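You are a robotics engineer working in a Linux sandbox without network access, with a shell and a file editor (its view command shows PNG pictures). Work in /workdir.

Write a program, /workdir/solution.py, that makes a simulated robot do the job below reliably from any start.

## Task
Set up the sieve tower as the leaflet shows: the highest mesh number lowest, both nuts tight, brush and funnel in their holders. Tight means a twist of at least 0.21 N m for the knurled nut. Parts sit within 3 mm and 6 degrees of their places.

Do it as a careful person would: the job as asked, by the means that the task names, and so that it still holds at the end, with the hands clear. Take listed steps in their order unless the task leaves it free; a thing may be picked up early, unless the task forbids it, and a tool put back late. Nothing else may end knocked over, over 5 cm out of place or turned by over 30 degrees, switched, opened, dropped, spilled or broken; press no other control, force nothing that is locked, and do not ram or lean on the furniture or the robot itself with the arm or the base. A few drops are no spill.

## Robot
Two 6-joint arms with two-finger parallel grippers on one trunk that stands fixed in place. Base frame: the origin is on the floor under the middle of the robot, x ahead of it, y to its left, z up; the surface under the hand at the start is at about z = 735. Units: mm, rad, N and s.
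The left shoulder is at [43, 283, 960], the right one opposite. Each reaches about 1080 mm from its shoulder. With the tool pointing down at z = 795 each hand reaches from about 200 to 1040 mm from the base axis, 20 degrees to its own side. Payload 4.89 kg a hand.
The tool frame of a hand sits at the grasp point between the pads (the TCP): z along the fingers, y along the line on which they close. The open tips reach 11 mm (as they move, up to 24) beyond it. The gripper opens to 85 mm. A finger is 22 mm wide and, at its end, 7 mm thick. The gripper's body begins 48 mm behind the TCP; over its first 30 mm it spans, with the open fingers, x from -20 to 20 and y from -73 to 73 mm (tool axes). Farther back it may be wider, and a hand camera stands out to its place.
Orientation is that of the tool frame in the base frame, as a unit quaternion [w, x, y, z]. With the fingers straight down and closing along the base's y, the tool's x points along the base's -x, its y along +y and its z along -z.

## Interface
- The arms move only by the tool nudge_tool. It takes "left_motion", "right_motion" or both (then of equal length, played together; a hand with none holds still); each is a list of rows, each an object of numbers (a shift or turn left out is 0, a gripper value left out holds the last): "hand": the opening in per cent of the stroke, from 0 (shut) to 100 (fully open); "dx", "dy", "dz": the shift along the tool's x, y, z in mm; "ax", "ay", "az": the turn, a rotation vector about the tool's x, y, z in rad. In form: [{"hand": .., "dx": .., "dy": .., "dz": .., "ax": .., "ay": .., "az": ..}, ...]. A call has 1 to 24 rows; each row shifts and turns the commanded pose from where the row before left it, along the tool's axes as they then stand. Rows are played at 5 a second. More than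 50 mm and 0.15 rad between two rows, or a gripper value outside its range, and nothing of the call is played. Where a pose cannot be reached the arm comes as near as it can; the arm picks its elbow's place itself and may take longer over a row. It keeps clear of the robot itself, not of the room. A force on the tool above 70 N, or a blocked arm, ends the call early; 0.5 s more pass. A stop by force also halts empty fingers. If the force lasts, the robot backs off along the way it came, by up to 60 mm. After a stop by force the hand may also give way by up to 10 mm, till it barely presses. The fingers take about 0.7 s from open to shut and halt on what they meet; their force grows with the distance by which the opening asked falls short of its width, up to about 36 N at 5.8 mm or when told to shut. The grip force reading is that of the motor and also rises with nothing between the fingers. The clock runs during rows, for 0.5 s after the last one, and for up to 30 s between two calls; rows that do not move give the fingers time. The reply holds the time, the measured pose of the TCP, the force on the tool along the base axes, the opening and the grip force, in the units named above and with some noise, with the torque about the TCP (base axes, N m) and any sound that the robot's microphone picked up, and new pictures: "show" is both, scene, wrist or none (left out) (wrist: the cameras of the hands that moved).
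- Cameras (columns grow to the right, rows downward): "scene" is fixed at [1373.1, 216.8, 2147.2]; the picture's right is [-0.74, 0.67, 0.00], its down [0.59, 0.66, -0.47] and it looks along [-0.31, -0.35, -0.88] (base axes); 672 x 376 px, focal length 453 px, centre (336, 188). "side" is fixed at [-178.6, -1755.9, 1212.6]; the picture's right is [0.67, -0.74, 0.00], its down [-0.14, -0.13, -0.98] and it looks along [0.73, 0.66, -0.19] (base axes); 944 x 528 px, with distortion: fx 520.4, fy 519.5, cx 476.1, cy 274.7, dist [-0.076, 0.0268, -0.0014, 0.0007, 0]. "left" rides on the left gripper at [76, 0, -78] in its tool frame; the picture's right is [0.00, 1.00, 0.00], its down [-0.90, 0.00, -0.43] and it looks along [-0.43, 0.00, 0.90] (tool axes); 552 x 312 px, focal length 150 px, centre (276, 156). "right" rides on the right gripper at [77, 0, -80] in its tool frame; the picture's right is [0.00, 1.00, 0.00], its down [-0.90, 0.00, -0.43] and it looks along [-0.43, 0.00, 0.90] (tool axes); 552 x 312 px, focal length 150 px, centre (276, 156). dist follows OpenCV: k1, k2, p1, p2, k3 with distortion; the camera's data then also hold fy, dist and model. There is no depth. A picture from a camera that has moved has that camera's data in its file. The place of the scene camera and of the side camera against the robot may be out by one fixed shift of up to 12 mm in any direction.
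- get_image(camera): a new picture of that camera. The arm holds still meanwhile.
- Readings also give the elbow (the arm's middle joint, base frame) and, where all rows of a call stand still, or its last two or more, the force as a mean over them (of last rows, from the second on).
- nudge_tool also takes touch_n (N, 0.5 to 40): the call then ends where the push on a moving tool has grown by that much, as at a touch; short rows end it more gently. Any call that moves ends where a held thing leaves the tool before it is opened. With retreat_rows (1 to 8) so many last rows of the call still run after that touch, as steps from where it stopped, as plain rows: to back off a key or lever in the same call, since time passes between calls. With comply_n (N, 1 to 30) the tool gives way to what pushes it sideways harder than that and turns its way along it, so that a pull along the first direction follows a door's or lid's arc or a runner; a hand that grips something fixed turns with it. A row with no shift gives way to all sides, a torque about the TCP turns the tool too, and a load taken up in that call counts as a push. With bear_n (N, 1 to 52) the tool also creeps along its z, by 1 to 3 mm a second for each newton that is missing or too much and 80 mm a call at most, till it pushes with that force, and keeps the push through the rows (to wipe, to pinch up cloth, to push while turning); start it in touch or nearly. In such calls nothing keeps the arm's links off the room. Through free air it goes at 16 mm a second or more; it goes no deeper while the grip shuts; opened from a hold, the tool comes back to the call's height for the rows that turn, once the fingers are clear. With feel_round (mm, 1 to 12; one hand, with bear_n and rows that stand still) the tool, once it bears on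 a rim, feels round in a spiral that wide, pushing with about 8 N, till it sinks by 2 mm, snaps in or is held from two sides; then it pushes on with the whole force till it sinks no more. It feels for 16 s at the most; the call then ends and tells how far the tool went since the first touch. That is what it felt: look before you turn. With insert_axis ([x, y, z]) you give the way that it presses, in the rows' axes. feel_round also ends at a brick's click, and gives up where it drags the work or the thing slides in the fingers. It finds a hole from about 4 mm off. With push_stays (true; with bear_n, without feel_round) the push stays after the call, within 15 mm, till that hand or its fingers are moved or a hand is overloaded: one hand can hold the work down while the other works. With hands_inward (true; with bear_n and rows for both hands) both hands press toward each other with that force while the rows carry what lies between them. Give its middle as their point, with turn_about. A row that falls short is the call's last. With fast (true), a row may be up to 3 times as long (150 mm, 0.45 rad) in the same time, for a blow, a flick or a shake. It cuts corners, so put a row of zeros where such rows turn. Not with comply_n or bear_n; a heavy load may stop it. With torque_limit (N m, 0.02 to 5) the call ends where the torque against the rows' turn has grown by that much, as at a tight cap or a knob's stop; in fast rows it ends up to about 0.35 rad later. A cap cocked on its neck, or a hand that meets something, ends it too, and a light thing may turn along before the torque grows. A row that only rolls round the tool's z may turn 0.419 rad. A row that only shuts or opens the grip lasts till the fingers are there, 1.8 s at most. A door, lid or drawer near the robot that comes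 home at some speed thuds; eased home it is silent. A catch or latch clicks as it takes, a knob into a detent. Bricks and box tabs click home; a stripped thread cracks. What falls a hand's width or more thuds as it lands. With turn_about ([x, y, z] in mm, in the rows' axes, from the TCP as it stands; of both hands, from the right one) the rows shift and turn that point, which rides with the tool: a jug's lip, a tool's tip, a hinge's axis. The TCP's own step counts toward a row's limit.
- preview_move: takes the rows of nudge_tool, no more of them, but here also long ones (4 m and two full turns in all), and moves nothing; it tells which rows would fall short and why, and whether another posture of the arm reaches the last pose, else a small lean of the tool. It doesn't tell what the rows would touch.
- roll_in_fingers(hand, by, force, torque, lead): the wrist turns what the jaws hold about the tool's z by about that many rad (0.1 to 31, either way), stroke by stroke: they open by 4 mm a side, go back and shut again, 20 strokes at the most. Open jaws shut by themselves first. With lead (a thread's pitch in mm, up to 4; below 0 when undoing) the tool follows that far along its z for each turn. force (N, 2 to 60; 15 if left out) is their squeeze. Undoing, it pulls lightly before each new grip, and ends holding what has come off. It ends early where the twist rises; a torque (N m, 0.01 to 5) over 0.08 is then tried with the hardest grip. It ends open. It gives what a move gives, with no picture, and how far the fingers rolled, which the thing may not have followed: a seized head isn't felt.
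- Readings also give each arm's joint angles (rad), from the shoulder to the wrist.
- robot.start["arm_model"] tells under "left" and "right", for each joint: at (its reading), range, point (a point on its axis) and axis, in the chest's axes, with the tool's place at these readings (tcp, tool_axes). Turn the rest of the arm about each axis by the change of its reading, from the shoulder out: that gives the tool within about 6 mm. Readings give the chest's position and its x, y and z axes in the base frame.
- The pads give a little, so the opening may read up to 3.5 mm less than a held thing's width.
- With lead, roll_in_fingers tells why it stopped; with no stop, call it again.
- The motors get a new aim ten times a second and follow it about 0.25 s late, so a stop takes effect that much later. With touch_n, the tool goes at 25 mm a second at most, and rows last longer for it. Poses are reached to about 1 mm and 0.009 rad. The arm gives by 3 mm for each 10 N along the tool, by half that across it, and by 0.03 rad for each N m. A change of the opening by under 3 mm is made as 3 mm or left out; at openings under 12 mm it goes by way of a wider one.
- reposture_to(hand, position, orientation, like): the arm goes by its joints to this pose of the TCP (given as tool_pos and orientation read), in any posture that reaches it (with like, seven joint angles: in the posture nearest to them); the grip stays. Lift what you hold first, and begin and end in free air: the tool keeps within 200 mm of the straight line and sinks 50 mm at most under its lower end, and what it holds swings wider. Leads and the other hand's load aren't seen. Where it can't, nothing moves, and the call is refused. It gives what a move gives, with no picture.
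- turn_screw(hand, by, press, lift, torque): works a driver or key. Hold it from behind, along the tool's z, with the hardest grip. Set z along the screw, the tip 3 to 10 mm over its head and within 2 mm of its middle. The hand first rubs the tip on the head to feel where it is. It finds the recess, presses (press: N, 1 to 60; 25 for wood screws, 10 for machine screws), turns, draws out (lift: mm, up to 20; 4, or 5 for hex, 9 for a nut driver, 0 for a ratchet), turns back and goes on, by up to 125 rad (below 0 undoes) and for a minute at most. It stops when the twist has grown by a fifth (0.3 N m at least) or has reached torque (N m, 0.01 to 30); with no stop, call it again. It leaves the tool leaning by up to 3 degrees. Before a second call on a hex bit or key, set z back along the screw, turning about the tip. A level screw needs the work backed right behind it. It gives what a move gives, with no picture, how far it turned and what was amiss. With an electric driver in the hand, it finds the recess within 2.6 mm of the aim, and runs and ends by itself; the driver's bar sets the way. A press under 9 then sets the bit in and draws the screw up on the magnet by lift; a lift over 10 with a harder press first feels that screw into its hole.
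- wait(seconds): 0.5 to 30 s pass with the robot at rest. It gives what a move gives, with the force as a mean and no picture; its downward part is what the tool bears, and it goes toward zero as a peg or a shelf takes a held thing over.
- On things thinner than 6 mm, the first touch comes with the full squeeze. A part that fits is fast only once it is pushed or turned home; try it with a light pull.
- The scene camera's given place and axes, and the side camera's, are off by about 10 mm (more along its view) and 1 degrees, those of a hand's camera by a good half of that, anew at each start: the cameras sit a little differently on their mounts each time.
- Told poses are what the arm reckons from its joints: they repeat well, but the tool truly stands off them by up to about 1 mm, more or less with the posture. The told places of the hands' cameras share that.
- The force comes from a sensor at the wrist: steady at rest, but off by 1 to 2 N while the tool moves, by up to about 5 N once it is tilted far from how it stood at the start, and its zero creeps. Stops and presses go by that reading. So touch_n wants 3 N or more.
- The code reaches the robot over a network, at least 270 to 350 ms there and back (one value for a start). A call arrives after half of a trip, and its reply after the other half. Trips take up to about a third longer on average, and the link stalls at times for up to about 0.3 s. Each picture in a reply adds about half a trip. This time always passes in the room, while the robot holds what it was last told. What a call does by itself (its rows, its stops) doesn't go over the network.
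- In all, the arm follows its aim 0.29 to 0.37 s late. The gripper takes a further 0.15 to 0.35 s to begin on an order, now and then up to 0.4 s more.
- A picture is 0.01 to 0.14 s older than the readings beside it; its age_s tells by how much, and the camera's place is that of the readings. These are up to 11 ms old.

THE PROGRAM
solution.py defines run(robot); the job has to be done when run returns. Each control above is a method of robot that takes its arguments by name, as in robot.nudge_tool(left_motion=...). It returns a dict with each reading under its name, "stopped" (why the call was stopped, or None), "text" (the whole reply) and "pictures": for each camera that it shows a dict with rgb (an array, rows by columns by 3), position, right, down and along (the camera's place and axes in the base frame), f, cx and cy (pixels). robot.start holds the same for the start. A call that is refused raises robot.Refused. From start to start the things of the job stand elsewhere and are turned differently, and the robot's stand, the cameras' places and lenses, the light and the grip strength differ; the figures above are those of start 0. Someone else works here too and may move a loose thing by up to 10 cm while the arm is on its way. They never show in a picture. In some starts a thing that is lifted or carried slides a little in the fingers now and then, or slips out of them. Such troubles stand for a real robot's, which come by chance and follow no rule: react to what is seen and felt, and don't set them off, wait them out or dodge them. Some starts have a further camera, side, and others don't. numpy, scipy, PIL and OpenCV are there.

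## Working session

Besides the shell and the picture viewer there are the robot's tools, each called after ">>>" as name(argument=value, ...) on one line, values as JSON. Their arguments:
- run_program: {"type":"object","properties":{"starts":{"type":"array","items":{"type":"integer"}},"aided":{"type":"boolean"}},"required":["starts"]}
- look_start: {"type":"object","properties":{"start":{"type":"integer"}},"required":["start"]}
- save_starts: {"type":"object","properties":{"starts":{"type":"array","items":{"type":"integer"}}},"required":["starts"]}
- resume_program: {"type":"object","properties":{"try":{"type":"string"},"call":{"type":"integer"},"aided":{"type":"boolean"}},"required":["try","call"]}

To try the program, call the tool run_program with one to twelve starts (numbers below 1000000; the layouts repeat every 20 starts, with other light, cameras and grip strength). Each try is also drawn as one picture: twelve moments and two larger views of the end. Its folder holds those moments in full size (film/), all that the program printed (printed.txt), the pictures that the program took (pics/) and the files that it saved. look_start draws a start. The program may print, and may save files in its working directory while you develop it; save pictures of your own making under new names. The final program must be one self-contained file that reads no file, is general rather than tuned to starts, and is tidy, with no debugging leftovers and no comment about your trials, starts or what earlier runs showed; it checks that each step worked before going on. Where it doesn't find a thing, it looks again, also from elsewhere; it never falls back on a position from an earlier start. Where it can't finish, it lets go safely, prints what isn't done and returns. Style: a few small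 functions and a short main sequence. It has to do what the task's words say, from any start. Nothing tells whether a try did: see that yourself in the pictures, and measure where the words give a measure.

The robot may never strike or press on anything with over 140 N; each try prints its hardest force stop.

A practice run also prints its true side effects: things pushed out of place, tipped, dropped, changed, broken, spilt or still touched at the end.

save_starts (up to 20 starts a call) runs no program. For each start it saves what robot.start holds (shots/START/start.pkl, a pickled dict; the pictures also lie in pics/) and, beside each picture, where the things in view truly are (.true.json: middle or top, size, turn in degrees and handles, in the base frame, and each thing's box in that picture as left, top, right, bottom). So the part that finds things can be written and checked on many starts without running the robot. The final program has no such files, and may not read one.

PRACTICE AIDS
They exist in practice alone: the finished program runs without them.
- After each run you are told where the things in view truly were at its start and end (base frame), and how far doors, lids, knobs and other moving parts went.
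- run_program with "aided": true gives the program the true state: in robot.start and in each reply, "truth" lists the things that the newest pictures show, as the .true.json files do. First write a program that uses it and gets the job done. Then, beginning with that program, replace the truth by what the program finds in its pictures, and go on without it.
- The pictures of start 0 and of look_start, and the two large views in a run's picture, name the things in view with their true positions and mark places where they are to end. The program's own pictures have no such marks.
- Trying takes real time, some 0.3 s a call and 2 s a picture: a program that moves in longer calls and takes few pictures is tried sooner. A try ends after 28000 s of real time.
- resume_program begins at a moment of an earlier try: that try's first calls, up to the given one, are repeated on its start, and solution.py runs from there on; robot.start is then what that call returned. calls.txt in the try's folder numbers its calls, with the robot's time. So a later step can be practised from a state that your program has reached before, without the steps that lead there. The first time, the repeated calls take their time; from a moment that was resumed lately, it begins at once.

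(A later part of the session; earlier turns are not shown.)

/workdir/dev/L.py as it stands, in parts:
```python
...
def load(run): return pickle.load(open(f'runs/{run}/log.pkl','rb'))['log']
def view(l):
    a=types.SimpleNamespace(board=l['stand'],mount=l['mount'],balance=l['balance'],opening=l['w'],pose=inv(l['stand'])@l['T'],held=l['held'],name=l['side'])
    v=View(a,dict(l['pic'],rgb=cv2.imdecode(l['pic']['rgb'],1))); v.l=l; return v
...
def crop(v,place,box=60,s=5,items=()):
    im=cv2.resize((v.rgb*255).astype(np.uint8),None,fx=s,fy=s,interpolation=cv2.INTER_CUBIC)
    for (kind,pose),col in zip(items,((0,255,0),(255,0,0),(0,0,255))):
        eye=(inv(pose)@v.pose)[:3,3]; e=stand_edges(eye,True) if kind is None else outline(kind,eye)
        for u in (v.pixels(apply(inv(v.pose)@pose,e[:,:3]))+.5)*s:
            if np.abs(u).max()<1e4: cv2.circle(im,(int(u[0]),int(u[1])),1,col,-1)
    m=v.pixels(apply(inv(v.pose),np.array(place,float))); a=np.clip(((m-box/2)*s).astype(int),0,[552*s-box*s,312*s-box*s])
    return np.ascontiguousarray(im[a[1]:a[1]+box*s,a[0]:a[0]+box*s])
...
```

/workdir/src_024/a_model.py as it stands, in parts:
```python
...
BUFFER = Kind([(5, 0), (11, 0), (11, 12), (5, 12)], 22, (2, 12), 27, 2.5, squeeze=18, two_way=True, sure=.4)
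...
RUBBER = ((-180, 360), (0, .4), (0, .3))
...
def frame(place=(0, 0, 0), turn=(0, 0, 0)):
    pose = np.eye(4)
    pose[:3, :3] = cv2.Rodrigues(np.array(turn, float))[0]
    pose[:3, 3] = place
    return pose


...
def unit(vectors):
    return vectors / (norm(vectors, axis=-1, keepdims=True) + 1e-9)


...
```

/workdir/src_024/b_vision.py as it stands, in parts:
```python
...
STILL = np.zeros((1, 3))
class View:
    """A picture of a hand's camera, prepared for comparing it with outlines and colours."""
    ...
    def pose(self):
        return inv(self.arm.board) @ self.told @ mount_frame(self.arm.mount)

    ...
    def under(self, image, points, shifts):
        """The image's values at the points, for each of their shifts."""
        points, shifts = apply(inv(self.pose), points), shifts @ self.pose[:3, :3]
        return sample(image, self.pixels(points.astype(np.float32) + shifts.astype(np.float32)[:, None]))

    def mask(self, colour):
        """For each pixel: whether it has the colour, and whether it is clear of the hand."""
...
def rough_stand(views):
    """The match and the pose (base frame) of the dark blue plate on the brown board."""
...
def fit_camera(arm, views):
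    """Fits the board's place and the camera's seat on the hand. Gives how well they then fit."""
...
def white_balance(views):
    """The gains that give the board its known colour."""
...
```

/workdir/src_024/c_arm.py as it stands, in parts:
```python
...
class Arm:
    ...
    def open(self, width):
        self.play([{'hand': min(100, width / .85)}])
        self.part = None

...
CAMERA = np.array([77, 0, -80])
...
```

>>> run_program(starts=[100,101,102,103,104,105,106,107,108,109,110,111])

```text
start 100: the program ran to its end; ended at 2369 s after 995 calls; force stops 0; side effects: none; picture: runs/024_start100/film.png
truly, at the start (base frame, mm): catch pan middle [591.0, 222.0, 759.0], turned -100.0 degrees; purple sieve middle [614.0, 416.0, 757.0], turned -74.0 degrees; blue sieve middle [812.0, 398.0, 757.0], turned 78.0 degrees; teal sieve middle [531.0, 309.0, 757.0], turned 26.0 degrees; green sieve middle [720.0, 423.0, 757.0], turned 54.0 degrees; yellow sieve middle [528.0, 408.0, 757.0], turned 78.0 degrees; orange sieve middle [715.0, 207.0, 757.0], turned -117.0 degrees; red sieve middle [579.0, 128.0, 757.0], turned 108.0 degrees; sieve lid middle [536.0, -101.0, 758.0], turned -88.0 degrees; clamp bar middle [660.0, -202.0, 752.0], turned -86.0 degrees; rubber buffer middle [583.0, -239.0, 753.0], turned 88.0 degrees; rubber buffer middle [535.0, -252.0, 753.0], turned -15.0 degrees; sieve brush middle [730.0, -257.0, 795.0], turned -90.0 degrees; powder funnel middle [803.0, -102.0, 780.0], turned -90.0 degrees; knurled nut middle [805.0, -259.0, 753.0], turned 167.0 degrees; knurled nut middle [600.0, -315.0, 753.0], turned 116.0 degrees
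truly, at the end (base frame, mm): catch pan middle [726.0, 49.0, 776.0], turned -145.0 degrees; purple sieve middle [726.0, 49.0, 794.0], turned -27.0 degrees; blue sieve middle [726.0, 49.0, 809.0], turned 35.0 degrees; teal sieve middle [727.0, 49.0, 824.0], turned 74.0 degrees; green sieve middle [726.0, 49.0, 838.0], turned 71.0 degrees; yellow sieve middle [726.0, 49.0, 853.0], turned 125.0 degrees; orange sieve middle [726.0, 49.0, 868.0], turned -40.0 degrees; red sieve middle [726.0, 48.0, 883.0], turned 153.0 degrees; sieve lid middle [726.0, 47.0, 900.0], turned -43.0 degrees; clamp bar middle [726.0, 49.0, 918.0], turned 90.0 degrees; rubber buffer middle [726.0, -22.0, 929.0], turned 177.0 degrees; rubber buffer middle [726.0, 118.0, 929.0], turned 136.0 degrees; sieve brush middle [669.0, 115.0, 811.0], turned -91.0 degrees; powder funnel middle [670.0, -18.0, 796.0], turned -145.0 degrees; knurled nut middle [726.0, 118.0, 942.0], turned -165.0 degrees; knurled nut middle [726.0, -22.0, 942.0], turned 101.0 degrees
The sieve tower is set up.

start 101: the program ran to its end; ended at 2518 s after 1038 calls; force stops 0; side effects: none; picture: runs/024_start101/film.png
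truly, at the start (base frame, mm): catch pan middle [552.0, 169.0, 759.0], turned 165.0 degrees; purple sieve middle [774.0, 424.0, 757.0], turned -146.0 degrees; blue sieve middle [844.0, 318.0, 757.0], turned 17.0 degrees; teal sieve middle [547.0, 313.0, 757.0], turned -149.0 degrees; green sieve middle [660.0, 413.0, 757.0], turned 28.0 degrees; yellow sieve middle [515.0, 410.0, 754.0], turned 153.0 degrees; orange sieve middle [772.0, 208.0, 757.0], turned -85.0 degrees; red sieve middle [676.0, 208.0, 757.0], turned -76.0 degrees; sieve lid middle [526.0, 62.0, 758.0], turned -53.0 degrees; clamp bar middle [662.0, -332.0, 752.0], turned -93.0 degrees; rubber buffer middle [606.0, -381.0, 741.0], turned -107.0 degrees; rubber buffer middle [772.0, -246.0, 753.0], turned 18.0 degrees; sieve brush middle [730.0, -257.0, 795.0], turned -90.0 degrees; powder funnel middle [803.0, -102.0, 780.0], turned -90.0 degrees; knurled nut middle [718.0, -330.0, 753.0], turned -123.0 degrees; knurled nut middle [592.0, -260.0, 753.0], turned -25.0 degrees
truly, at the end (base frame, mm): catch pan middle [726.0, 49.0, 776.0], turned -151.0 degrees; purple sieve middle [725.0, 48.0, 794.0], turned -129.0 degrees; blue sieve middle [725.0, 48.0, 809.0], turned -28.0 degrees; teal sieve middle [725.0, 48.0, 824.0], turned -102.0 degrees; green sieve middle [725.0, 48.0, 838.0], turned 73.0 degrees; yellow sieve middle [725.0, 48.0, 853.0], turned -160.0 degrees; orange sieve middle [725.0, 49.0, 868.0], turned -39.0 degrees; red sieve middle [725.0, 48.0, 883.0], turned -30.0 degrees; sieve lid middle [724.0, 48.0, 900.0], turned -7.0 degrees; clamp bar middle [725.0, 48.0, 918.0], turned -90.0 degrees; rubber buffer middle [726.0, -22.0, 929.0], turned 42.0 degrees; rubber buffer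 middle [725.0, 118.0, 929.0], turned 167.0 degrees; sieve brush middle [669.0, 114.0, 811.0], turned -90.0 degrees; powder funnel middle [670.0, -18.0, 796.0], turned -145.0 degrees; knurled nut middle [726.0, 118.0, 942.0], turned -173.0 degrees; knurled nut middle [726.0, -22.0, 942.0], turned -36.0 degrees
The sieve tower is set up.

start 102: the program ran to its end; ended at 2359 s after 1012 calls; force stops 0; side effects: none; picture: runs/024_start102/film.png
truly, at the start (base frame, mm): catch pan middle [307.0, 121.0, 759.0], turned 127.0 degrees; purple sieve middle [529.0, 390.0, 757.0], turned -91.0 degrees; blue sieve middle [551.0, 290.0, 757.0], turned 1.0 degrees; teal sieve middle [330.0, 300.0, 757.0], turned -85.0 degrees; green sieve middle [425.0, 293.0, 757.0], turned 73.0 degrees; yellow sieve middle [371.0, 427.0, 757.0], turned -34.0 degrees; orange sieve middle [522.0, 208.0, 757.0], turned -85.0 degrees; red sieve middle [426.0, 208.0, 757.0], turned -76.0 degrees; sieve lid middle [283.0, 28.0, 758.0], turned -80.0 degrees; clamp bar middle [410.0, -202.0, 752.0], turned -86.0 degrees; rubber buffer middle [289.0, -167.0, 753.0], turned -59.0 degrees; rubber buffer middle [515.0, -239.0, 753.0], turned 110.0 degrees; sieve brush middle [480.0, -257.0, 795.0], turned -90.0 degrees; powder funnel middle [553.0, -102.0, 780.0], turned -90.0 degrees; knurled nut middle [503.0, -341.0, 753.0], turned -51.0 degrees; knurled nut middle [322.0, -300.0, 753.0], turned -111.0 degrees
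truly, at the end (base frame, mm): catch pan middle [476.0, 48.0, 776.0], turned 84.0 degrees; purple sieve middle [476.0, 48.0, 794.0], turned -136.0 degrees; blue sieve middle [476.0, 48.0, 809.0], turned 47.0 degrees; teal sieve middle [477.0, 48.0, 824.0], turned -38.0 degrees; green sieve middle [476.0, 49.0, 838.0], turned 119.0 degrees; yellow sieve middle [476.0, 49.0, 853.0], turned 13.0 degrees; orange sieve middle [476.0, 48.0, 868.0], turned -55.0 degrees; red sieve middle [476.0, 48.0, 883.0], turned -30.0 degrees; sieve lid middle [477.0, 48.0, 900.0], turned -35.0 degrees; clamp bar middle [476.0, 48.0, 918.0], turned 91.0 degrees; rubber buffer middle [477.0, -22.0, 929.0], turned 113.0 degrees; rubber buffer middle [476.0, 118.0, 929.0], turned -80.0 degrees; sieve brush middle [421.0, 114.0, 811.0], turned -91.0 degrees; powder funnel middle [421.0, -17.0, 796.0], turned -143.0 degrees; knurled nut middle [476.0, 118.0, 942.0], turned -38.0 degrees; knurled nut middle [476.0, -22.0, 942.0], turned -126.0 degrees
The sieve tower is set up.

start 103: the program ran to its end; ended at 3622 s after 1517 calls; force stops 0; side effects: none; picture: runs/024_start103/film.png
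truly, at the start (base frame, mm): catch pan middle [437.0, 276.0, 759.0], turned 101.0 degrees; purple sieve middle [601.0, 400.0, 757.0], turned -96.0 degrees; blue sieve middle [365.0, 499.0, 754.0], turned 37.0 degrees; teal sieve middle [397.0, 376.0, 757.0], turned -72.0 degrees; green sieve middle [567.0, 533.0, 757.0], turned 120.0 degrees; yellow sieve middle [471.0, 490.0, 757.0], turned 126.0 degrees; orange sieve middle [653.0, 300.0, 757.0], turned 154.0 degrees; red sieve middle [526.0, 308.0, 757.0], turned -76.0 degrees; sieve lid middle [385.0, 76.0, 758.0], turned -118.0 degrees; clamp bar middle [517.0, -54.0, 752.0], turned -103.0 degrees; rubber buffer middle [427.0, -202.0, 753.0], turned 117.0 degrees; rubber buffer middle [563.0, -226.0, 753.0], turned -104.0 degrees; sieve brush middle [580.0, -157.0, 795.0], turned -90.0 degrees; powder funnel middle [633.0, -4.0, 780.0], turned -124.0 degrees; knurled nut middle [402.0, -28.0, 753.0], turned -12.0 degrees; knurled nut middle [450.0, -105.0, 753.0], turned -40.0 degrees
truly, at the end (base frame, mm): catch pan middle [576.0, 148.0, 776.0], turned 57.0 degrees; purple sieve middle [577.0, 148.0, 794.0], turned -140.0 degrees; blue sieve middle [577.0, 148.0, 809.0], turned -27.0 degrees; teal sieve middle [576.0, 148.0, 824.0], turned -25.0 degrees; green sieve middle [576.0, 148.0, 838.0], turned 167.0 degrees; yellow sieve middle [576.0, 148.0, 853.0], turned 171.0 degrees; orange sieve middle [576.0, 148.0, 868.0], turned -159.0 degrees; red sieve middle [577.0, 149.0, 883.0], turned -31.0 degrees; sieve lid middle [577.0, 148.0, 900.0], turned -73.0 degrees; clamp bar middle [576.0, 148.0, 918.0], turned -90.0 degrees; rubber buffer middle [576.0, 78.0, 929.0], turned -158.0 degrees;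 rubber buffer middle [576.0, 219.0, 929.0], turned -45.0 degrees; sieve brush middle [580.0, -157.0, 795.0], turned -90.0 degrees; powder funnel middle [593.0, 10.0, 760.0], turned -138.0 degrees; knurled nut middle [576.0, 218.0, 942.0], turned -25.0 degrees; knurled nut middle [576.0, 78.0, 942.0], turned -53.0 degrees
funnel: stopped in row 6 (right hand): the held thing left the tool; the commanded pose is now the measured one
Stopped: the funnel was not found
Not done: funnel, brush

start 104: the program ran to its end; ended at 2244 s after 984 calls; force stops 0; side effects: none; picture: runs/024_start104/film.png
truly, at the start (base frame, mm): catch pan middle [399.0, 215.0, 759.0], turned -78.0 degrees; purple sieve middle [476.0, 300.0, 757.0], turned -76.0 degrees; blue sieve middle [580.0, 349.0, 757.0], turned -17.0 degrees; teal sieve middle [380.0, 300.0, 757.0], turned -85.0 degrees; green sieve middle [476.0, 392.0, 757.0], turned -76.0 degrees; yellow sieve middle [386.0, 379.0, 757.0], turned 5.0 degrees; orange sieve middle [572.0, 208.0, 757.0], turned -85.0 degrees; red sieve middle [372.0, 120.0, 757.0], turned -80.0 degrees; sieve lid middle [326.0, -53.0, 758.0], turned -67.0 degrees; clamp bar middle [456.0, -145.0, 752.0], turned -162.0 degrees; rubber buffer middle [379.0, -295.0, 753.0], turned 13.0 degrees; rubber buffer middle [582.0, -168.0, 753.0], turned 59.0 degrees; sieve brush middle [530.0, -257.0, 795.0], turned -90.0 degrees; powder funnel middle [603.0, -102.0, 780.0], turned -90.0 degrees; knurled nut middle [557.0, -302.0, 753.0], turned 133.0 degrees; knurled nut middle [365.0, -230.0, 753.0], turned 0.0 degrees
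truly, at the end (base frame, mm): catch pan middle [526.0, 49.0, 776.0], turned -48.0 degrees; purple sieve middle [527.0, 49.0, 794.0], turned -120.0 degrees; blue sieve middle [527.0, 48.0, 809.0], turned 30.0 degrees; teal sieve middle [526.0, 48.0, 824.0], turned -84.0 degrees; green sieve middle [527.0, 48.0, 838.0], turned -30.0 degrees; yellow sieve middle [527.0, 49.0, 853.0], turned 52.0 degrees; orange sieve middle [527.0, 49.0, 868.0], turned -39.0 degrees; red sieve middle [527.0, 49.0, 883.0], turned -35.0 degrees; sieve lid middle [528.0, 49.0, 900.0], turned -21.0 degrees; clamp bar middle [527.0, 49.0, 918.0], turned -90.0 degrees; rubber buffer middle [527.0, -22.0, 929.0], turned 112.0 degrees; rubber buffer middle [527.0, 118.0, 929.0], turned 67.0 degrees; sieve brush middle [470.0, 114.0, 811.0], turned -90.0 degrees; powder funnel middle [470.0, -18.0, 796.0], turned -149.0 degrees; knurled nut middle [526.0, 118.0, 942.0], turned 148.0 degrees; knurled nut middle [526.0, -22.0, 942.0], turned -12.0 degrees
The sieve tower is set up.

start 105: the program ran to its end; ended at 2318 s after 995 calls; force stops 0; side effects: none; picture: runs/024_start105/film.png
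truly, at the start (base frame, mm): catch pan middle [454.0, 208.0, 759.0], turned 85.0 degrees; purple sieve middle [476.0, 300.0, 757.0], turned -76.0 degrees; blue sieve middle [579.0, 321.0, 757.0], turned 6.0 degrees; teal sieve middle [361.0, 315.0, 757.0], turned 178.0 degrees; green sieve middle [516.0, 416.0, 757.0], turned 48.0 degrees; yellow sieve middle [386.0, 439.0, 757.0], turned -164.0 degrees; orange sieve middle [386.0, 52.0, 757.0], turned 136.0 degrees; red sieve middle [561.0, 203.0, 757.0], turned -133.0 degrees; sieve lid middle [347.0, -106.0, 758.0], turned -98.0 degrees; clamp bar middle [402.0, -323.0, 752.0], turned 165.0 degrees; rubber buffer middle [401.0, -218.0, 753.0], turned 88.0 degrees; rubber buffer middle [337.0, -188.0, 753.0], turned 105.0 degrees; sieve brush middle [530.0, -257.0, 795.0], turned -90.0 degrees; powder funnel middle [513.0, -107.0, 780.0], turned 150.0 degrees; knurled nut middle [449.0, -247.0, 753.0], turned -98.0 degrees; knurled nut middle [585.0, -237.0, 753.0], turned 64.0 degrees
truly, at the end (base frame, mm): catch pan middle [526.0, 48.0, 776.0], turned 40.0 degrees; purple sieve middle [526.0, 49.0, 794.0], turned -121.0 degrees; blue sieve middle [527.0, 49.0, 809.0], turned 57.0 degrees; teal sieve middle [527.0, 49.0, 824.0], turned -136.0 degrees; green sieve middle [527.0, 49.0, 838.0], turned 93.0 degrees; yellow sieve middle [527.0, 49.0, 853.0], turned -119.0 degrees; orange sieve middle [526.0, 48.0, 868.0], turned -178.0 degrees; red sieve middle [526.0, 48.0, 883.0], turned -101.0 degrees; sieve lid middle [526.0, 47.0, 900.0], turned -53.0 degrees; clamp bar middle [526.0, 48.0, 918.0], turned -90.0 degrees; rubber buffer middle [526.0, -22.0, 929.0], turned 178.0 degrees; rubber buffer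 middle [526.0, 117.0, 929.0], turned -92.0 degrees; sieve brush middle [471.0, 114.0, 811.0], turned -101.0 degrees; powder funnel middle [469.0, -18.0, 796.0], turned 136.0 degrees; knurled nut middle [526.0, -22.0, 942.0], turned -113.0 degrees; knurled nut middle [526.0, 118.0, 942.0], turned 53.0 degrees
left nut: stopped in row 3 (right hand): the held thing left the tool; the commanded pose is now the measured one
The sieve tower is set up.

start 106: the program ran to its end; ended at 2497 s after 1041 calls; force stops 0; side effects: none; picture: runs/024_start106/film.png
truly, at the start (base frame, mm): catch pan middle [478.0, 259.0, 759.0], turned -44.0 degrees; purple sieve middle [441.0, 355.0, 757.0], turned -88.0 degrees; blue sieve middle [564.0, 481.0, 757.0], turned 107.0 degrees; teal sieve middle [318.0, 350.0, 755.0], turned 107.0 degrees; green sieve middle [573.0, 388.0, 757.0], turned -59.0 degrees; yellow sieve middle [394.0, 440.0, 757.0], turned -86.0 degrees; orange sieve middle [380.0, 240.0, 757.0], turned -90.0 degrees; red sieve middle [399.0, 150.0, 757.0], turned -1.0 degrees; sieve lid middle [328.0, 20.0, 758.0], turned -127.0 degrees; clamp bar middle [460.0, -119.0, 752.0], turned 113.0 degrees; rubber buffer middle [576.0, -288.0, 753.0], turned -66.0 degrees; rubber buffer middle [481.0, -301.0, 753.0], turned -120.0 degrees; sieve brush middle [530.0, -207.0, 795.0], turned -90.0 degrees; powder funnel middle [603.0, -52.0, 780.0], turned -90.0 degrees; knurled nut middle [369.0, -199.0, 753.0], turned -81.0 degrees; knurled nut middle [384.0, -266.0, 753.0], turned 71.0 degrees
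truly, at the end (base frame, mm): catch pan middle [526.0, 97.0, 776.0], turned 4.0 degrees; purple sieve middle [526.0, 97.0, 794.0], turned -131.0 degrees; blue sieve middle [526.0, 97.0, 809.0], turned 151.0 degrees; teal sieve middle [526.0, 97.0, 824.0], turned 175.0 degrees; green sieve middle [526.0, 97.0, 838.0], turned -12.0 degrees; yellow sieve middle [526.0, 97.0, 853.0], turned -38.0 degrees; orange sieve middle [527.0, 97.0, 868.0], turned -44.0 degrees; red sieve middle [526.0, 98.0, 883.0], turned 46.0 degrees; sieve lid middle [526.0, 98.0, 900.0], turned -79.0 degrees; clamp bar middle [527.0, 99.0, 918.0], turned -90.0 degrees; rubber buffer middle [526.0, 28.0, 929.0], turned 22.0 degrees; rubber buffer middle [526.0, 168.0, 929.0], turned -23.0 degrees; sieve brush middle [469.0, 164.0, 811.0], turned -90.0 degrees; powder funnel middle [471.0, 32.0, 796.0], turned -143.0 degrees; knurled nut middle [526.0, 28.0, 942.0], turned -92.0 degrees; knurled nut middle [526.0, 168.0, 942.0], turned 58.0 degrees
The sieve tower is set up.

start 107: the program ran to its end; ended at 3329 s after 1403 calls; force stops 0; side effects: none; picture: runs/024_start107/film.png
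truly, at the start (base frame, mm): catch pan middle [296.0, 266.0, 759.0], turned 47.0 degrees; purple sieve middle [426.0, 350.0, 757.0], turned -76.0 degrees; blue sieve middle [327.0, 493.0, 757.0], turned -12.0 degrees; teal sieve middle [520.0, 451.0, 757.0], turned 99.0 degrees; green sieve middle [426.0, 442.0, 757.0], turned -76.0 degrees; yellow sieve middle [301.0, 378.0, 757.0], turned -131.0 degrees; orange sieve middle [522.0, 258.0, 757.0], turned -85.0 degrees; red sieve middle [426.0, 258.0, 757.0], turned -76.0 degrees; sieve lid middle [282.0, 149.0, 758.0], turned -51.0 degrees; clamp bar middle [454.0, -91.0, 752.0], turned 24.0 degrees; rubber buffer middle [419.0, -286.0, 753.0], turned -64.0 degrees; rubber buffer middle [467.0, -248.0, 753.0], turned -54.0 degrees; sieve brush middle [480.0, -207.0, 795.0], turned -90.0 degrees; powder funnel middle [281.0, 60.0, 780.0], turned 123.0 degrees; knurled nut middle [323.0, -271.0, 753.0], turned 24.0 degrees; knurled nut middle [260.0, -208.0, 748.0], turned 96.0 degrees
truly, at the end (base frame, mm): catch pan middle [476.0, 99.0, 776.0], turned 90.0 degrees; purple sieve middle [476.0, 99.0, 794.0], turned -120.0 degrees; blue sieve middle [476.0, 98.0, 809.0], turned 120.0 degrees; teal sieve middle [476.0, 98.0, 824.0], turned 147.0 degrees; green sieve middle [476.0, 98.0, 838.0], turned -30.0 degrees; yellow sieve middle [477.0, 97.0, 853.0], turned 6.0 degrees; orange sieve middle [476.0, 97.0, 868.0], turned -54.0 degrees; red sieve middle [476.0, 98.0, 883.0], turned -29.0 degrees; sieve lid middle [477.0, 98.0, 900.0], turned -52.0 degrees; clamp bar middle [476.0, 97.0, 918.0], turned 90.0 degrees; rubber buffer middle [476.0, 28.0, 929.0], turned 22.0 degrees; rubber buffer middle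 [476.0, 167.0, 929.0], turned -131.0 degrees; sieve brush middle [420.0, 164.0, 811.0], turned -90.0 degrees; powder funnel middle [420.0, 32.0, 796.0], turned 123.0 degrees; knurled nut middle [476.0, 28.0, 942.0], turned 39.0 degrees; knurled nut middle [476.0, 168.0, 942.0], turned -25.0 degrees
right nut: stopped in row 2 (right hand): the held thing left the tool; the commanded pose is now the measured one
left nut: the left nut cannot be set down as it is held
left nut: the left nut did not come tight
The sieve tower is set up.

start 108: the program ran to its end; ended at 2252 s after 852 calls; force stops 0; side effects: none; picture: runs/024_start108/film.png
truly, at the start (base frame, mm): catch pan middle [443.0, 225.0, 759.0], turned 109.0 degrees; purple sieve middle [586.0, 433.0, 757.0], turned 37.0 degrees; blue sieve middle [710.0, 419.0, 757.0], turned -82.0 degrees; teal sieve middle [431.0, 399.0, 757.0], turned -39.0 degrees; green sieve middle [644.0, 525.0, 757.0], turned -87.0 degrees; yellow sieve middle [476.0, 554.0, 755.0], turned -134.0 degrees; orange sieve middle [697.0, 320.0, 757.0], turned 161.0 degrees; red sieve middle [470.0, 92.0, 757.0], turned 72.0 degrees; sieve lid middle [453.0, 1.0, 758.0], turned -4.0 degrees; clamp bar middle [568.0, -53.0, 752.0], turned 87.0 degrees; rubber buffer middle [568.0, -179.0, 753.0], turned -23.0 degrees; rubber buffer middle [504.0, -190.0, 753.0], turned -60.0 degrees; sieve brush middle [630.0, -157.0, 795.0], turned -90.0 degrees; powder funnel middle [703.0, -2.0, 780.0], turned -90.0 degrees; knurled nut middle [504.0, -106.0, 753.0], turned 48.0 degrees; knurled nut middle [645.0, -251.0, 753.0], turned -121.0 degrees
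truly, at the end (base frame, mm): catch pan middle [627.0, 148.0, 776.0], turned 152.0 degrees; purple sieve middle [627.0, 148.0, 794.0], turned -7.0 degrees; blue sieve middle [627.0, 148.0, 809.0], turned -125.0 degrees; teal sieve middle [627.0, 148.0, 824.0], turned 8.0 degrees; green sieve middle [627.0, 148.0, 838.0], turned -40.0 degrees; yellow sieve middle [626.0, 148.0, 853.0], turned -176.0 degrees; orange sieve middle [626.0, 149.0, 868.0], turned -153.0 degrees; red sieve middle [626.0, 149.0, 883.0], turned 118.0 degrees; sieve lid middle [626.0, 149.0, 900.0], turned 41.0 degrees; clamp bar middle [626.0, 149.0, 918.0], turned 90.0 degrees; rubber buffer middle [626.0, 79.0, 929.0], turned 111.0 degrees; rubber buffer middle [626.0, 218.0, 929.0], turned 24.0 degrees; sieve brush middle [630.0, -157.0, 795.0], turned -90.0 degrees; powder funnel middle [703.0, -2.0, 780.0], turned -90.0 degrees; knurled nut middle [626.0, 78.0, 949.0], turned -160.0 degrees; knurled nut middle [645.0, -251.0, 753.0], turned -121.0 degrees
Stopped: the right nut did not come off
Not done: right buffer, right nut, left nut, funnel, brush

start 109: the program ran to its end; ended at 2487 s after 1048 calls; force stops 0; side effects: none; picture: runs/024_start109/film.png
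truly, at the start (base frame, mm): catch pan middle [450.0, 175.0, 759.0], turned 18.0 degrees; purple sieve middle [576.0, 300.0, 757.0], turned -76.0 degrees; blue sieve middle [696.0, 292.0, 757.0], turned 80.0 degrees; teal sieve middle [684.0, 382.0, 757.0], turned -148.0 degrees; green sieve middle [574.0, 433.0, 757.0], turned 99.0 degrees; yellow sieve middle [486.0, 428.0, 757.0], turned 164.0 degrees; orange sieve middle [492.0, 3.0, 757.0], turned -105.0 degrees; red sieve middle [576.0, 208.0, 757.0], turned -76.0 degrees; sieve lid middle [449.0, -98.0, 758.0], turned -144.0 degrees; clamp bar middle [708.0, -305.0, 752.0], turned -77.0 degrees; rubber buffer middle [615.0, -324.0, 753.0], turned 104.0 degrees; rubber buffer middle [520.0, -250.0, 753.0], turned 4.0 degrees; sieve brush middle [630.0, -257.0, 795.0], turned -90.0 degrees; powder funnel middle [554.0, -102.0, 780.0], turned -96.0 degrees; knurled nut middle [435.0, -211.0, 753.0], turned 14.0 degrees; knurled nut middle [667.0, -158.0, 753.0], turned -27.0 degrees
truly, at the end (base frame, mm): catch pan middle [626.0, 49.0, 776.0], turned -26.0 degrees; purple sieve middle [626.0, 49.0, 794.0], turned -30.0 degrees; blue sieve middle [626.0, 49.0, 809.0], turned 36.0 degrees; teal sieve middle [626.0, 49.0, 824.0], turned -102.0 degrees; green sieve middle [626.0, 49.0, 838.0], turned 117.0 degrees; yellow sieve middle [626.0, 48.0, 853.0], turned -150.0 degrees; orange sieve middle [626.0, 48.0, 868.0], turned -59.0 degrees; red sieve middle [627.0, 48.0, 883.0], turned -30.0 degrees; sieve lid middle [626.0, 48.0, 900.0], turned -99.0 degrees; clamp bar middle [626.0, 49.0, 918.0], turned 90.0 degrees; rubber buffer middle [627.0, 118.0, 929.0], turned 158.0 degrees; rubber buffer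 middle [626.0, -22.0, 929.0], turned 93.0 degrees; sieve brush middle [571.0, 114.0, 811.0], turned -90.0 degrees; powder funnel middle [570.0, -19.0, 796.0], turned -97.0 degrees; knurled nut middle [626.0, -22.0, 942.0], turned 56.0 degrees; knurled nut middle [626.0, 118.0, 942.0], turned -54.0 degrees
sieve 325: the sieve 325 is not seen between the fingers
The sieve tower is set up.

start 110: the program ran to its end; ended at 2386 s after 1051 calls; force stops 0; side effects: none; picture: runs/024_start110/film.png
truly, at the start (base frame, mm): catch pan middle [436.0, 184.0, 759.0], turned -55.0 degrees; purple sieve middle [526.0, 300.0, 757.0], turned -76.0 degrees; blue sieve middle [680.0, 312.0, 757.0], turned -134.0 degrees; teal sieve middle [430.0, 300.0, 757.0], turned -85.0 degrees; green sieve middle [608.0, 403.0, 757.0], turned -96.0 degrees; yellow sieve middle [378.0, 455.0, 755.0], turned -176.0 degrees; orange sieve middle [622.0, 208.0, 757.0], turned -85.0 degrees; red sieve middle [437.0, 38.0, 757.0], turned -94.0 degrees; sieve lid middle [389.0, -85.0, 758.0], turned -131.0 degrees; clamp bar middle [510.0, -202.0, 752.0], turned -86.0 degrees; rubber buffer middle [407.0, -191.0, 753.0], turned -15.0 degrees; rubber buffer middle [618.0, -238.0, 753.0], turned -58.0 degrees; sieve brush middle [580.0, -257.0, 795.0], turned -90.0 degrees; powder funnel middle [653.0, -102.0, 780.0], turned -90.0 degrees; knurled nut middle [614.0, -313.0, 753.0], turned 130.0 degrees; knurled nut middle [667.0, -237.0, 753.0], turned -176.0 degrees
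truly, at the end (base frame, mm): catch pan middle [577.0, 48.0, 776.0], turned -98.0 degrees; purple sieve middle [577.0, 48.0, 794.0], turned -30.0 degrees; blue sieve middle [577.0, 48.0, 809.0], turned -179.0 degrees; teal sieve middle [577.0, 48.0, 824.0], turned -39.0 degrees; green sieve middle [577.0, 48.0, 838.0], turned -51.0 degrees; yellow sieve middle [577.0, 48.0, 853.0], turned 153.0 degrees; orange sieve middle [577.0, 48.0, 868.0], turned -56.0 degrees; red sieve middle [577.0, 47.0, 883.0], turned -48.0 degrees; sieve lid middle [577.0, 48.0, 900.0], turned -85.0 degrees; clamp bar middle [577.0, 48.0, 918.0], turned 90.0 degrees; rubber buffer middle [576.0, -23.0, 929.0], turned 69.0 degrees; rubber buffer middle [576.0, 117.0, 929.0], turned 101.0 degrees; sieve brush middle [520.0, 113.0, 811.0], turned -90.0 degrees; powder funnel middle [520.0, -19.0, 796.0], turned -149.0 degrees; knurled nut middle [576.0, 118.0, 942.0], turned 134.0 degrees; knurled nut middle [576.0, -22.0, 942.0], turned 168.0 degrees
right nut: stopped in row 3 (right hand): the held thing left the tool; the commanded pose is now the measured one
The sieve tower is set up.

start 111: the program ran to its end; ended at 2679 s after 1112 calls; force stops 0; side effects: none; picture: runs/024_start111/film.png
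truly, at the start (base frame, mm): catch pan middle [652.0, 118.0, 759.0], turned 143.0 degrees; purple sieve middle [680.0, 434.0, 757.0], turned 78.0 degrees; blue sieve middle [872.0, 300.0, 757.0], turned -110.0 degrees; teal sieve middle [654.0, 306.0, 757.0], turned -152.0 degrees; green sieve middle [774.0, 332.0, 757.0], turned 34.0 degrees; yellow sieve middle [870.0, 435.0, 757.0], turned 44.0 degrees; orange sieve middle [726.0, 219.0, 757.0], turned -10.0 degrees; red sieve middle [671.0, -25.0, 757.0], turned 24.0 degrees; sieve lid middle [680.0, -112.0, 758.0], turned -90.0 degrees; clamp bar middle [717.0, -349.0, 752.0], turned 77.0 degrees; rubber buffer middle [814.0, -314.0, 753.0], turned 63.0 degrees; rubber buffer middle [890.0, -267.0, 753.0], turned 142.0 degrees; sieve brush middle [830.0, -257.0, 795.0], turned -90.0 degrees; powder funnel middle [903.0, -102.0, 780.0], turned -90.0 degrees; knurled nut middle [917.0, -216.0, 753.0], turned 76.0 degrees; knurled nut middle [617.0, -260.0, 749.0], turned -29.0 degrees
truly, at the end (base frame, mm): catch pan middle [827.0, 48.0, 776.0], turned -172.0 degrees; purple sieve middle [826.0, 48.0, 794.0], turned 135.0 degrees; blue sieve middle [826.0, 48.0, 809.0], turned -63.0 degrees; teal sieve middle [827.0, 48.0, 824.0], turned -106.0 degrees; green sieve middle [826.0, 48.0, 838.0], turned 81.0 degrees; yellow sieve middle [827.0, 48.0, 853.0], turned 53.0 degrees; orange sieve middle [826.0, 48.0, 868.0], turned 36.0 degrees; red sieve middle [826.0, 48.0, 883.0], turned 70.0 degrees; sieve lid middle [826.0, 48.0, 900.0], turned -44.0 degrees; clamp bar middle [827.0, 49.0, 918.0], turned -90.0 degrees; rubber buffer middle [826.0, 119.0, 929.0], turned -158.0 degrees; sieve brush middle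 [770.0, 114.0, 811.0], turned -90.0 degrees; powder funnel middle [770.0, -18.0, 796.0], turned -146.0 degrees; knurled nut middle [826.0, -22.0, 942.0], turned 83.0 degrees; knurled nut middle [826.0, 118.0, 942.0], turned -36.0 degrees
sieve 325: stopped in row 5 (left hand): the held thing left the tool; the commanded pose is now the measured one
The sieve tower is set up.
```

```bash
cd /workdir; ls runs/024_start111/film runs/024_start111; ls runs/024_start108/pics | tail -8; cat runs/024_start108/pics/$(ls runs/024_start108/pics | tail -2 | head -1); echo; tail -32 runs/024_start108/calls.txt | tr '\n' ';'
```

```text
runs/024_start111:
calls.txt
film
film.png
pics
printed.txt
solution.py

runs/024_start111/film:
00_0s.png
01_52s.png
02_121s.png
03_228s.png
04_356s.png
05_585s.png
06_893s.png
07_1099s.png
08_1353s.png
09_1663s.png
10_2200s.png
11_2679s.png
871_right.json
871_right.png
889_right.json
889_right.png
891_right.json
891_right.png
895_right.json
895_right.png
{"position": [476.2, 78.9, 1014.4], "right": [-0.0008, 1.0, -0.0026], "down": [0.5047, 0.0026, 0.8633], "along": [0.8633, -0.0006, -0.5047], "f": 150.0, "cx": 276.0, "cy": 156.0, "age_s": 0.091}
821 1793.7 s roll_in_fingers;822 1794.8 s nudge_tool;823 1797.1 s nudge_tool;824 1798.6 s nudge_tool;825 1799.8 s nudge_tool;826 1800.1 s get_image;827 1805.6 s nudge_tool;828 1805.9 s get_image;829 1809.0 s nudge_tool;830 1814.2 s nudge_tool;831 1815.6 s nudge_tool;832 1815.9 s get_image;833 1817.5 s nudge_tool;834 1818.8 s nudge_tool;835 1821.2 s nudge_tool;836 1823.7 s nudge_tool;837 1824.8 s nudge_tool;838 1826.0 s nudge_tool;839 1827.2 s nudge_tool;840 1828.4 s nudge_tool;841 1899.9 s roll_in_fingers;842 1965.2 s roll_in_fingers;843 2031.1 s roll_in_fingers;844 2097.8 s roll_in_fingers;845 2164.3 s roll_in_fingers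;846 2237.9 s roll_in_fingers;847 2239.3 s nudge_tool;848 2241.7 s nudge_tool;849 2243.7 s nudge_tool;850 2249.5 s nudge_tool;851 2250.6 s nudge_tool;852 2251.9 s nudge_tool;
```

```bash
cd /workdir; python3 - <<'E'
import cv2,glob,numpy as np,json
f=sorted(glob.glob('runs/024_start108/pics/*.png'))[-3:]
ims=[cv2.resize(cv2.imread(x)[60:260,176:376],None,fx=2,fy=2,interpolation=cv2.INTER_CUBIC) for x in f[:2]]+[cv2.resize(cv2.imread(f[2])[140:240,226:326],None,fx=4,fy=4,interpolation=cv2.INTER_CUBIC)]
g=sorted(glob.glob('runs/024_start111/pics/*.png'),key=lambda x:int(x.split('/')[-1].split('_')[0]))
un=[x for x in g if (lambda j:abs(j['along'][0]-.863)<.01 and abs(j['position'][2]-1014)<3)(json.load(open(x[:-3]+'json')))]
print(un, g[-3:])
b=[cv2.resize(cv2.imread(x)[140:240,226:326],None,fx=4,fy=4,interpolation=cv2.INTER_CUBIC) for x in un]+[cv2.resize(cv2.imread(g[-4])[0:240,156:396],(400,400),interpolation=cv2.INTER_CUBIC)]
cv2.imwrite('v/a.png',np.vstack([np.hstack(ims),np.hstack(b[:3])]))
E
```

```text
['runs/024_start111/pics/981_right.png', 'runs/024_start111/pics/1081_left.png'] ['runs/024_start111/pics/1160_right.png', 'runs/024_start111/pics/1178_left.png', 'runs/024_start111/pics/1180_left.png']
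```

View /workdir/v/a.png

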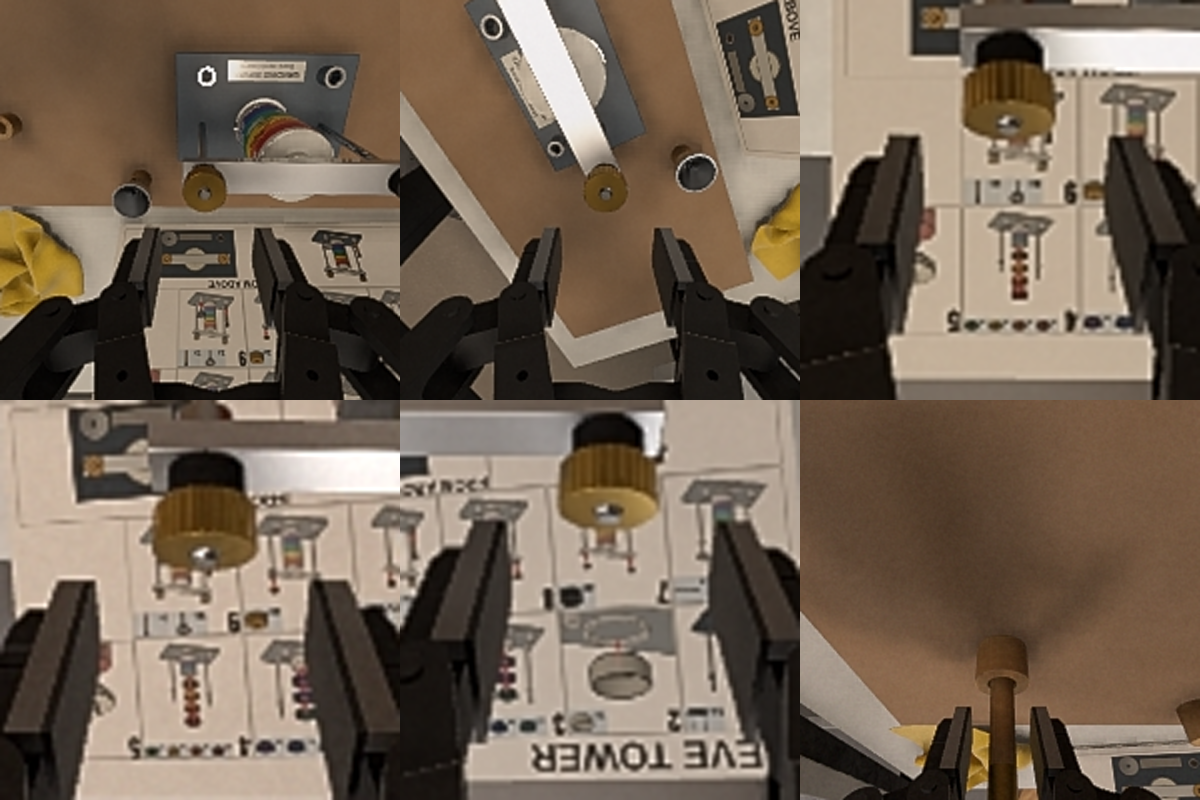

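```bash
cd /workdir; export OMP_NUM_THREADS=1; cat > dev/R.py <<'E'
# rebuilds the views of an unaided run of the final build from its pictures
exec(open('dev/L.py').read())
import glob,json,os
def pics(run):
    g=sorted(glob.glob(f'runs/{run}/pics/*.png'),key=lambda x:int(x.split('/')[-1].split('_')[0]))
    return [x for x in g if not x.split('/')[-1].startswith('000')]
def mkview(arms,f,opening=85):
    j=json.load(open(f[:-3]+'json')); a=arms[f.split('_')[-1][:-4]]
    cam=frame(j['position'],Rotation.from_matrix(np.stack([j[k] for k in ('right','down','along')],1)).as_rotvec())
    c=np.eye(4); c[:3,0]=[0,1,0]; c[:3,1]=unit(np.array([-.9,0,-.435])); c[:3,2]=np.cross(c[:3,0],c[:3,1]); c[:3,3]=CAMERA
    class A:
        board=property(lambda s:a.board); mount=property(lambda s:a.mount); balance=property(lambda s:a.balance)
    b=A(); b.opening=opening; b.pose=inv(a.board)@cam@inv(c); b.name=a.name
    return View(b,dict(j,rgb=cv2.imread(f)[...,::-1].copy()))
def arms_of(run):
    p=f'runs/{run}/arms.pkl'
    if os.path.exists(p): return pickle.load(open(p,'rb'))
    F=pics(run); arms={n:types.SimpleNamespace(name=n,board=np.eye(4),mount=np.zeros(6),balance=np.ones(3)) for n in ('left','right')}
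    board=rough_stand([mkview(arms,f) for f in F[:3]])[1]
    for n,fs in (('left',F[3:12]),('right',F[12:21])):
        a=arms[n]; a.board=board; V=[mkview(arms,f) for f in fs]; fit_camera(a,V[:6]); q=fit_camera(a,V); a.balance=white_balance(V); board=a.board; print(n,q,a.board[:3,3],a.mount,a.balance)
    pickle.dump(arms,open(p,'wb')); return arms
E
cat > dev/t27.py <<'E'
exec(open('dev/R.py').read())
run='024_start108'; arms=arms_of(run); v=mkview(arms,pics(run)[-1],42)
c=np.array([0,-70,929.]); side=np.array(list(itertools.product([-8],(-8,-6,6,8),(-3,0,2))))
x=v.under(v.rgb*v.arm.balance.astype(np.float32),c+side,STILL); print(np.hstack([x[0]*255,cv2.cvtColor(x,cv2.COLOR_RGB2HSV)[0]]), v.under(v.mask(RUBBER),c+side,STILL)[0].T)
ims=[crop(v,c,50,6,[(BUFFER,frame((0,-70,923)))])]
for r in ('021_start60',):
    for l in load(r):
        if l['tag']=='is_under_nut': w=view(l); ims.append(crop(w,c,50,6,[(BUFFER,frame((0,-70,923)))]))
cv2.imwrite('v/a.png',np.hstack(ims)[...,::-1])
E
python3 dev/t27.py; grep -h "under nut" runs/02[12]*/dbg.txt | cut -c1-40 | grep -c True;  grep  "under nut" runs/02[12]*/dbg.txt | grep False
```

```text
left 0.8255061585375278 [626.84 147.69   0.57] [-0.31 -2.22  5.24  0.31 -0.01  0.65] [1.2  1.29 1.5 ]
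right 0.8298856781894699 [625.89 148.96   1.02] [ -4.34   2.12 -16.6    0.3    1.08  -0.76] [1.21 1.35 1.61]
[[ 13.75  11.92   7.9   41.23   0.43   0.05]
 [ 14.6   12.24   9.8   30.44   0.33   0.06]
 [ 18.46   8.94   0.    29.07   1.     0.07]
 [ 17.76  16.85  14.03  45.35   0.21   0.07]
 [ 16.21  13.82   9.77  37.7    0.4    0.06]
 [ 33.44  22.06   6.18  34.96   0.82   0.13]
 [  7.9    6.19   4.45  30.19   0.44   0.03]
 [ 13.16  10.63   6.39  37.53   0.51   0.05]
 [ 20.61   9.51   0.    27.69   1.     0.08]
 [ 25.8   25.02  26.45 272.83   0.05   0.1 ]
 [  3.99   2.61   1.89  20.73   0.53   0.02]
 [  7.3    1.6    0.    13.11   1.     0.03]] [[0.57 0.99 0.   0.9  0.82 0.   0.03 0.09 0.   0.98 0.23 0.  ]
 [1.   1.   1.   1.   1.   1.   1.   1.   1.   1.   1.   1.  ]]
28
runs/021_start60/dbg.txt:  under nut 60 False err [141.7 217.5 175.8] truetilt 0
runs/021_start67/dbg.txt:  under nut 48 False err [  -0.  -140.     0.4] truetilt 0
```

View /workdir/v/a.png

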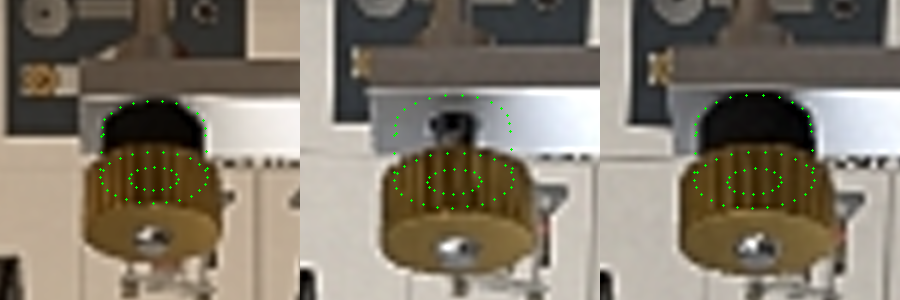

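```bash
cd /workdir; export OMP_NUM_THREADS=1; grep -A14 "TAKE OFF" runs/021_start60/dbg.txt | cut -c1-330; cat > dev/t28.py <<'E'
exec(open('dev/R.py').read())
side=np.array(list(itertools.product([-8],(-8,-6,6,8),(-3,0,2))))
def m(v):
    c=np.array([0,70*np.sign(v.pose[1,3]),929.]); return round(float(np.median(v.under(v.lab,c+side,STILL)[...,0])))
for f in sorted(glob.glob('runs/02[12]*/log.pkl')):
    r=[m(view(l)) for l in load(f.split('/')[1]) if l['tag']=='is_under_nut']
    if r: print(f[5:16],r,end=' ')
run='024_start108'; print(run,m(mkview(arms_of(run),pics(run)[-1],42)))
E
python3 dev/t28.py; python3 - <<'E'
import glob,json,cv2,numpy as np
g=sorted(glob.glob('/workdir/runs/024_start103/pics/*.png'),key=lambda x:int(x.split('/')[-1].split('_')[0]))
print(len(g),[x.split('/')[-1][:-4]+':%d'%json.load(open(x[:-3]+'json'))['position'][2] for x in g[-84:]])
E
```

```text
  TAKE OFF
   roll [725.1, -21.5, 965.0] ['clock: 922.9', 'fingers rolled: -15.533', 'strokes: 6']
   roll [724.9, -21.8, 967.7] ['clock: 988.1', 'fingers rolled: -12.566', 'strokes: 5']
   roll [725.2, -21.6, 974.7] ['clock: 1050.0', 'fingers rolled: -12.566', 'strokes: 5', 'stopped: it has come off its thread and is still held']
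  TROUBLE 328 NoneType: None [  0.5 -70.1 974.9] w 26.0
== right buffer call 342 clock 1082 real 1939
  MISS goal [61, 62] [  1.  -70.6 929.8] tilt 0 like 0.03 err [142.7 216.9 176.6] truetilt 0
  MISS [61, 62] [ 10.9 -67.2 772.4] tilt 90 like 0.14 err [152.6 220.3  19.2] truetilt 0
  survey 356
  search right buffer [-190.5 -299.7  753. ] tilt 0 0.73
  located [71, 72] right [-189.9 -300.2  753. ] tilt 0 like 0.87 ex 0.87 err [-0.8  0.7 -0.2] truetilt 0 
  plan right to [  0. -70. 923.] angles [  0.   -0.  -74.9]
  picked 73 w 18.8 shift [0.3 0.1 0. ] err [-0.5  0.8 -0.2] truetilt 0
  hold 74 w 18.8 change [0. 0. 0. 0. 0. 0.] err [-0.9  0.6 -0.7] truetilt 1 angles [ 0.1 -0.2 90. ]
  seated touches 1 [0.2] [ 0.6 -0.1  0.2] F [0.0, -0.3, 0.9]
021_start60 [57, 5] 021_start62 [8] 021_start67 [59, 7] 021_start73 [3] 021_start76 [3, 4] 022_start81 [8, 6] 022_start83 [4, 6] 022_start87 [6, 5] 022_start89 [9, 8] 022_start90 [7, 8] 022_start93 [5, 11] 022_start94 [4, 6] 022_start95 [4, 7] 022_start96 [5, 11] 022_start97 [4, 8] 022_start98 [12, 9] 024_start108 4
241 ['1142_right:915', '1148_right:916', '1162_right:916', '1169_right:916', '1183_right:932', '1187_right:886', '1201_right:914', '1205_right:914', '1217_right:932', '1224_right:886', '1236_right:914', '1240_right:886', '1258_right:916', '1262_right:886', '1280_right:916', '1285_right:887', '1303_right:919', '1307_right:888', '1325_right:917', '1329_right:888', '1333_right:1093', '1335_right:1092', '1337_right:1092', '1339_right:1091', '1344_left:1095', '1346_left:1094', '1348_left:1094', '1350_left:1093', '1367_left:951', '1371_left:906', '1392_right:922', '1396_right:921', '1400_right:1094', '1402_right:1093', '1404_right:1093', '1406_right:1092', '1411_left:1093', '1413_left:1093', '1415_left:1094', '1417_left:1093',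 '1421_left:924', '1425_left:924', '1429_left:1094', '1432_left:1094', '1434_left:1094', '1436_left:1093', '1441_right:1093', '1443_right:1093', '1445_right:1092', '1447_right:1091', '1451_right:936', '1455_right:935', '1459_right:1093', '1461_right:1093', '1463_right:1092', '1465_right:1092', '1470_left:1094', '1472_left:1094', '1474_left:1093', '1476_left:1093', '1482_right:918', '1486_right:917', '1494_right:921', '1502_right:967', '1509_right:1094', '1511_right:1093', '1513_right:1094', '1515_right:1094', '1520_left:1094', '1522_left:1094', '1524_left:1095', '1526_left:1094', '1542_left:951', '1546_left:906', '1560_left:1094', '1562_left:1093', '1564_left:1093', '1566_left:1093', '1571_right:1094', '1573_right:1093', '1575_right:1093', '1577_right:1093', '1586_right:916', '1590_right:916']
```

```bash
cd /workdir; export OMP_NUM_THREADS=1; cat > dev/t29.py <<'E'
exec(open('dev/R.py').read())
run='024_start103'; arms=arms_of(run); F=pics(run)
n=lambda f:int(f.split('/')[-1].split('_')[0])
sel=[f for f in F if 1040<n(f)<1333]; print([n(f) for f in sel])
ims=[]
for f in sel[-24:]:
    v=mkview(arms,f,42); im=crop(v,(17,-138,760),150,2); im=cv2.resize(im,(200,200)); cv2.putText(im,str(n(f)),(3,15),0,.5,(255,255,0)); ims.append(im)
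cv2.imwrite('v/a.png',np.vstack([np.hstack(ims[i:i+6]) for i in range(0,24,6)])[...,::-1])
E
python3 dev/t29.py
```

```text
left 0.8000056758773335 [576.24 148.26   0.45] [ 2.12 -1.8  14.88 -0.16 -0.71  2.46] [1.33 1.4  1.5 ]
right 0.803165301180041 [576.14 147.48   0.34] [-2.57  5.52 -1.86  0.08 -0.56  0.23] [1.22 1.24 1.29]
[1041, 1046, 1048, 1050, 1052, 1063, 1069, 1083, 1087, 1101, 1108, 1122, 1128, 1142, 1148, 1162, 1169, 1183, 1187, 1201, 1205, 1217, 1224, 1236, 1240, 1258, 1262, 1280, 1285, 1303, 1307, 1325, 1329]
```

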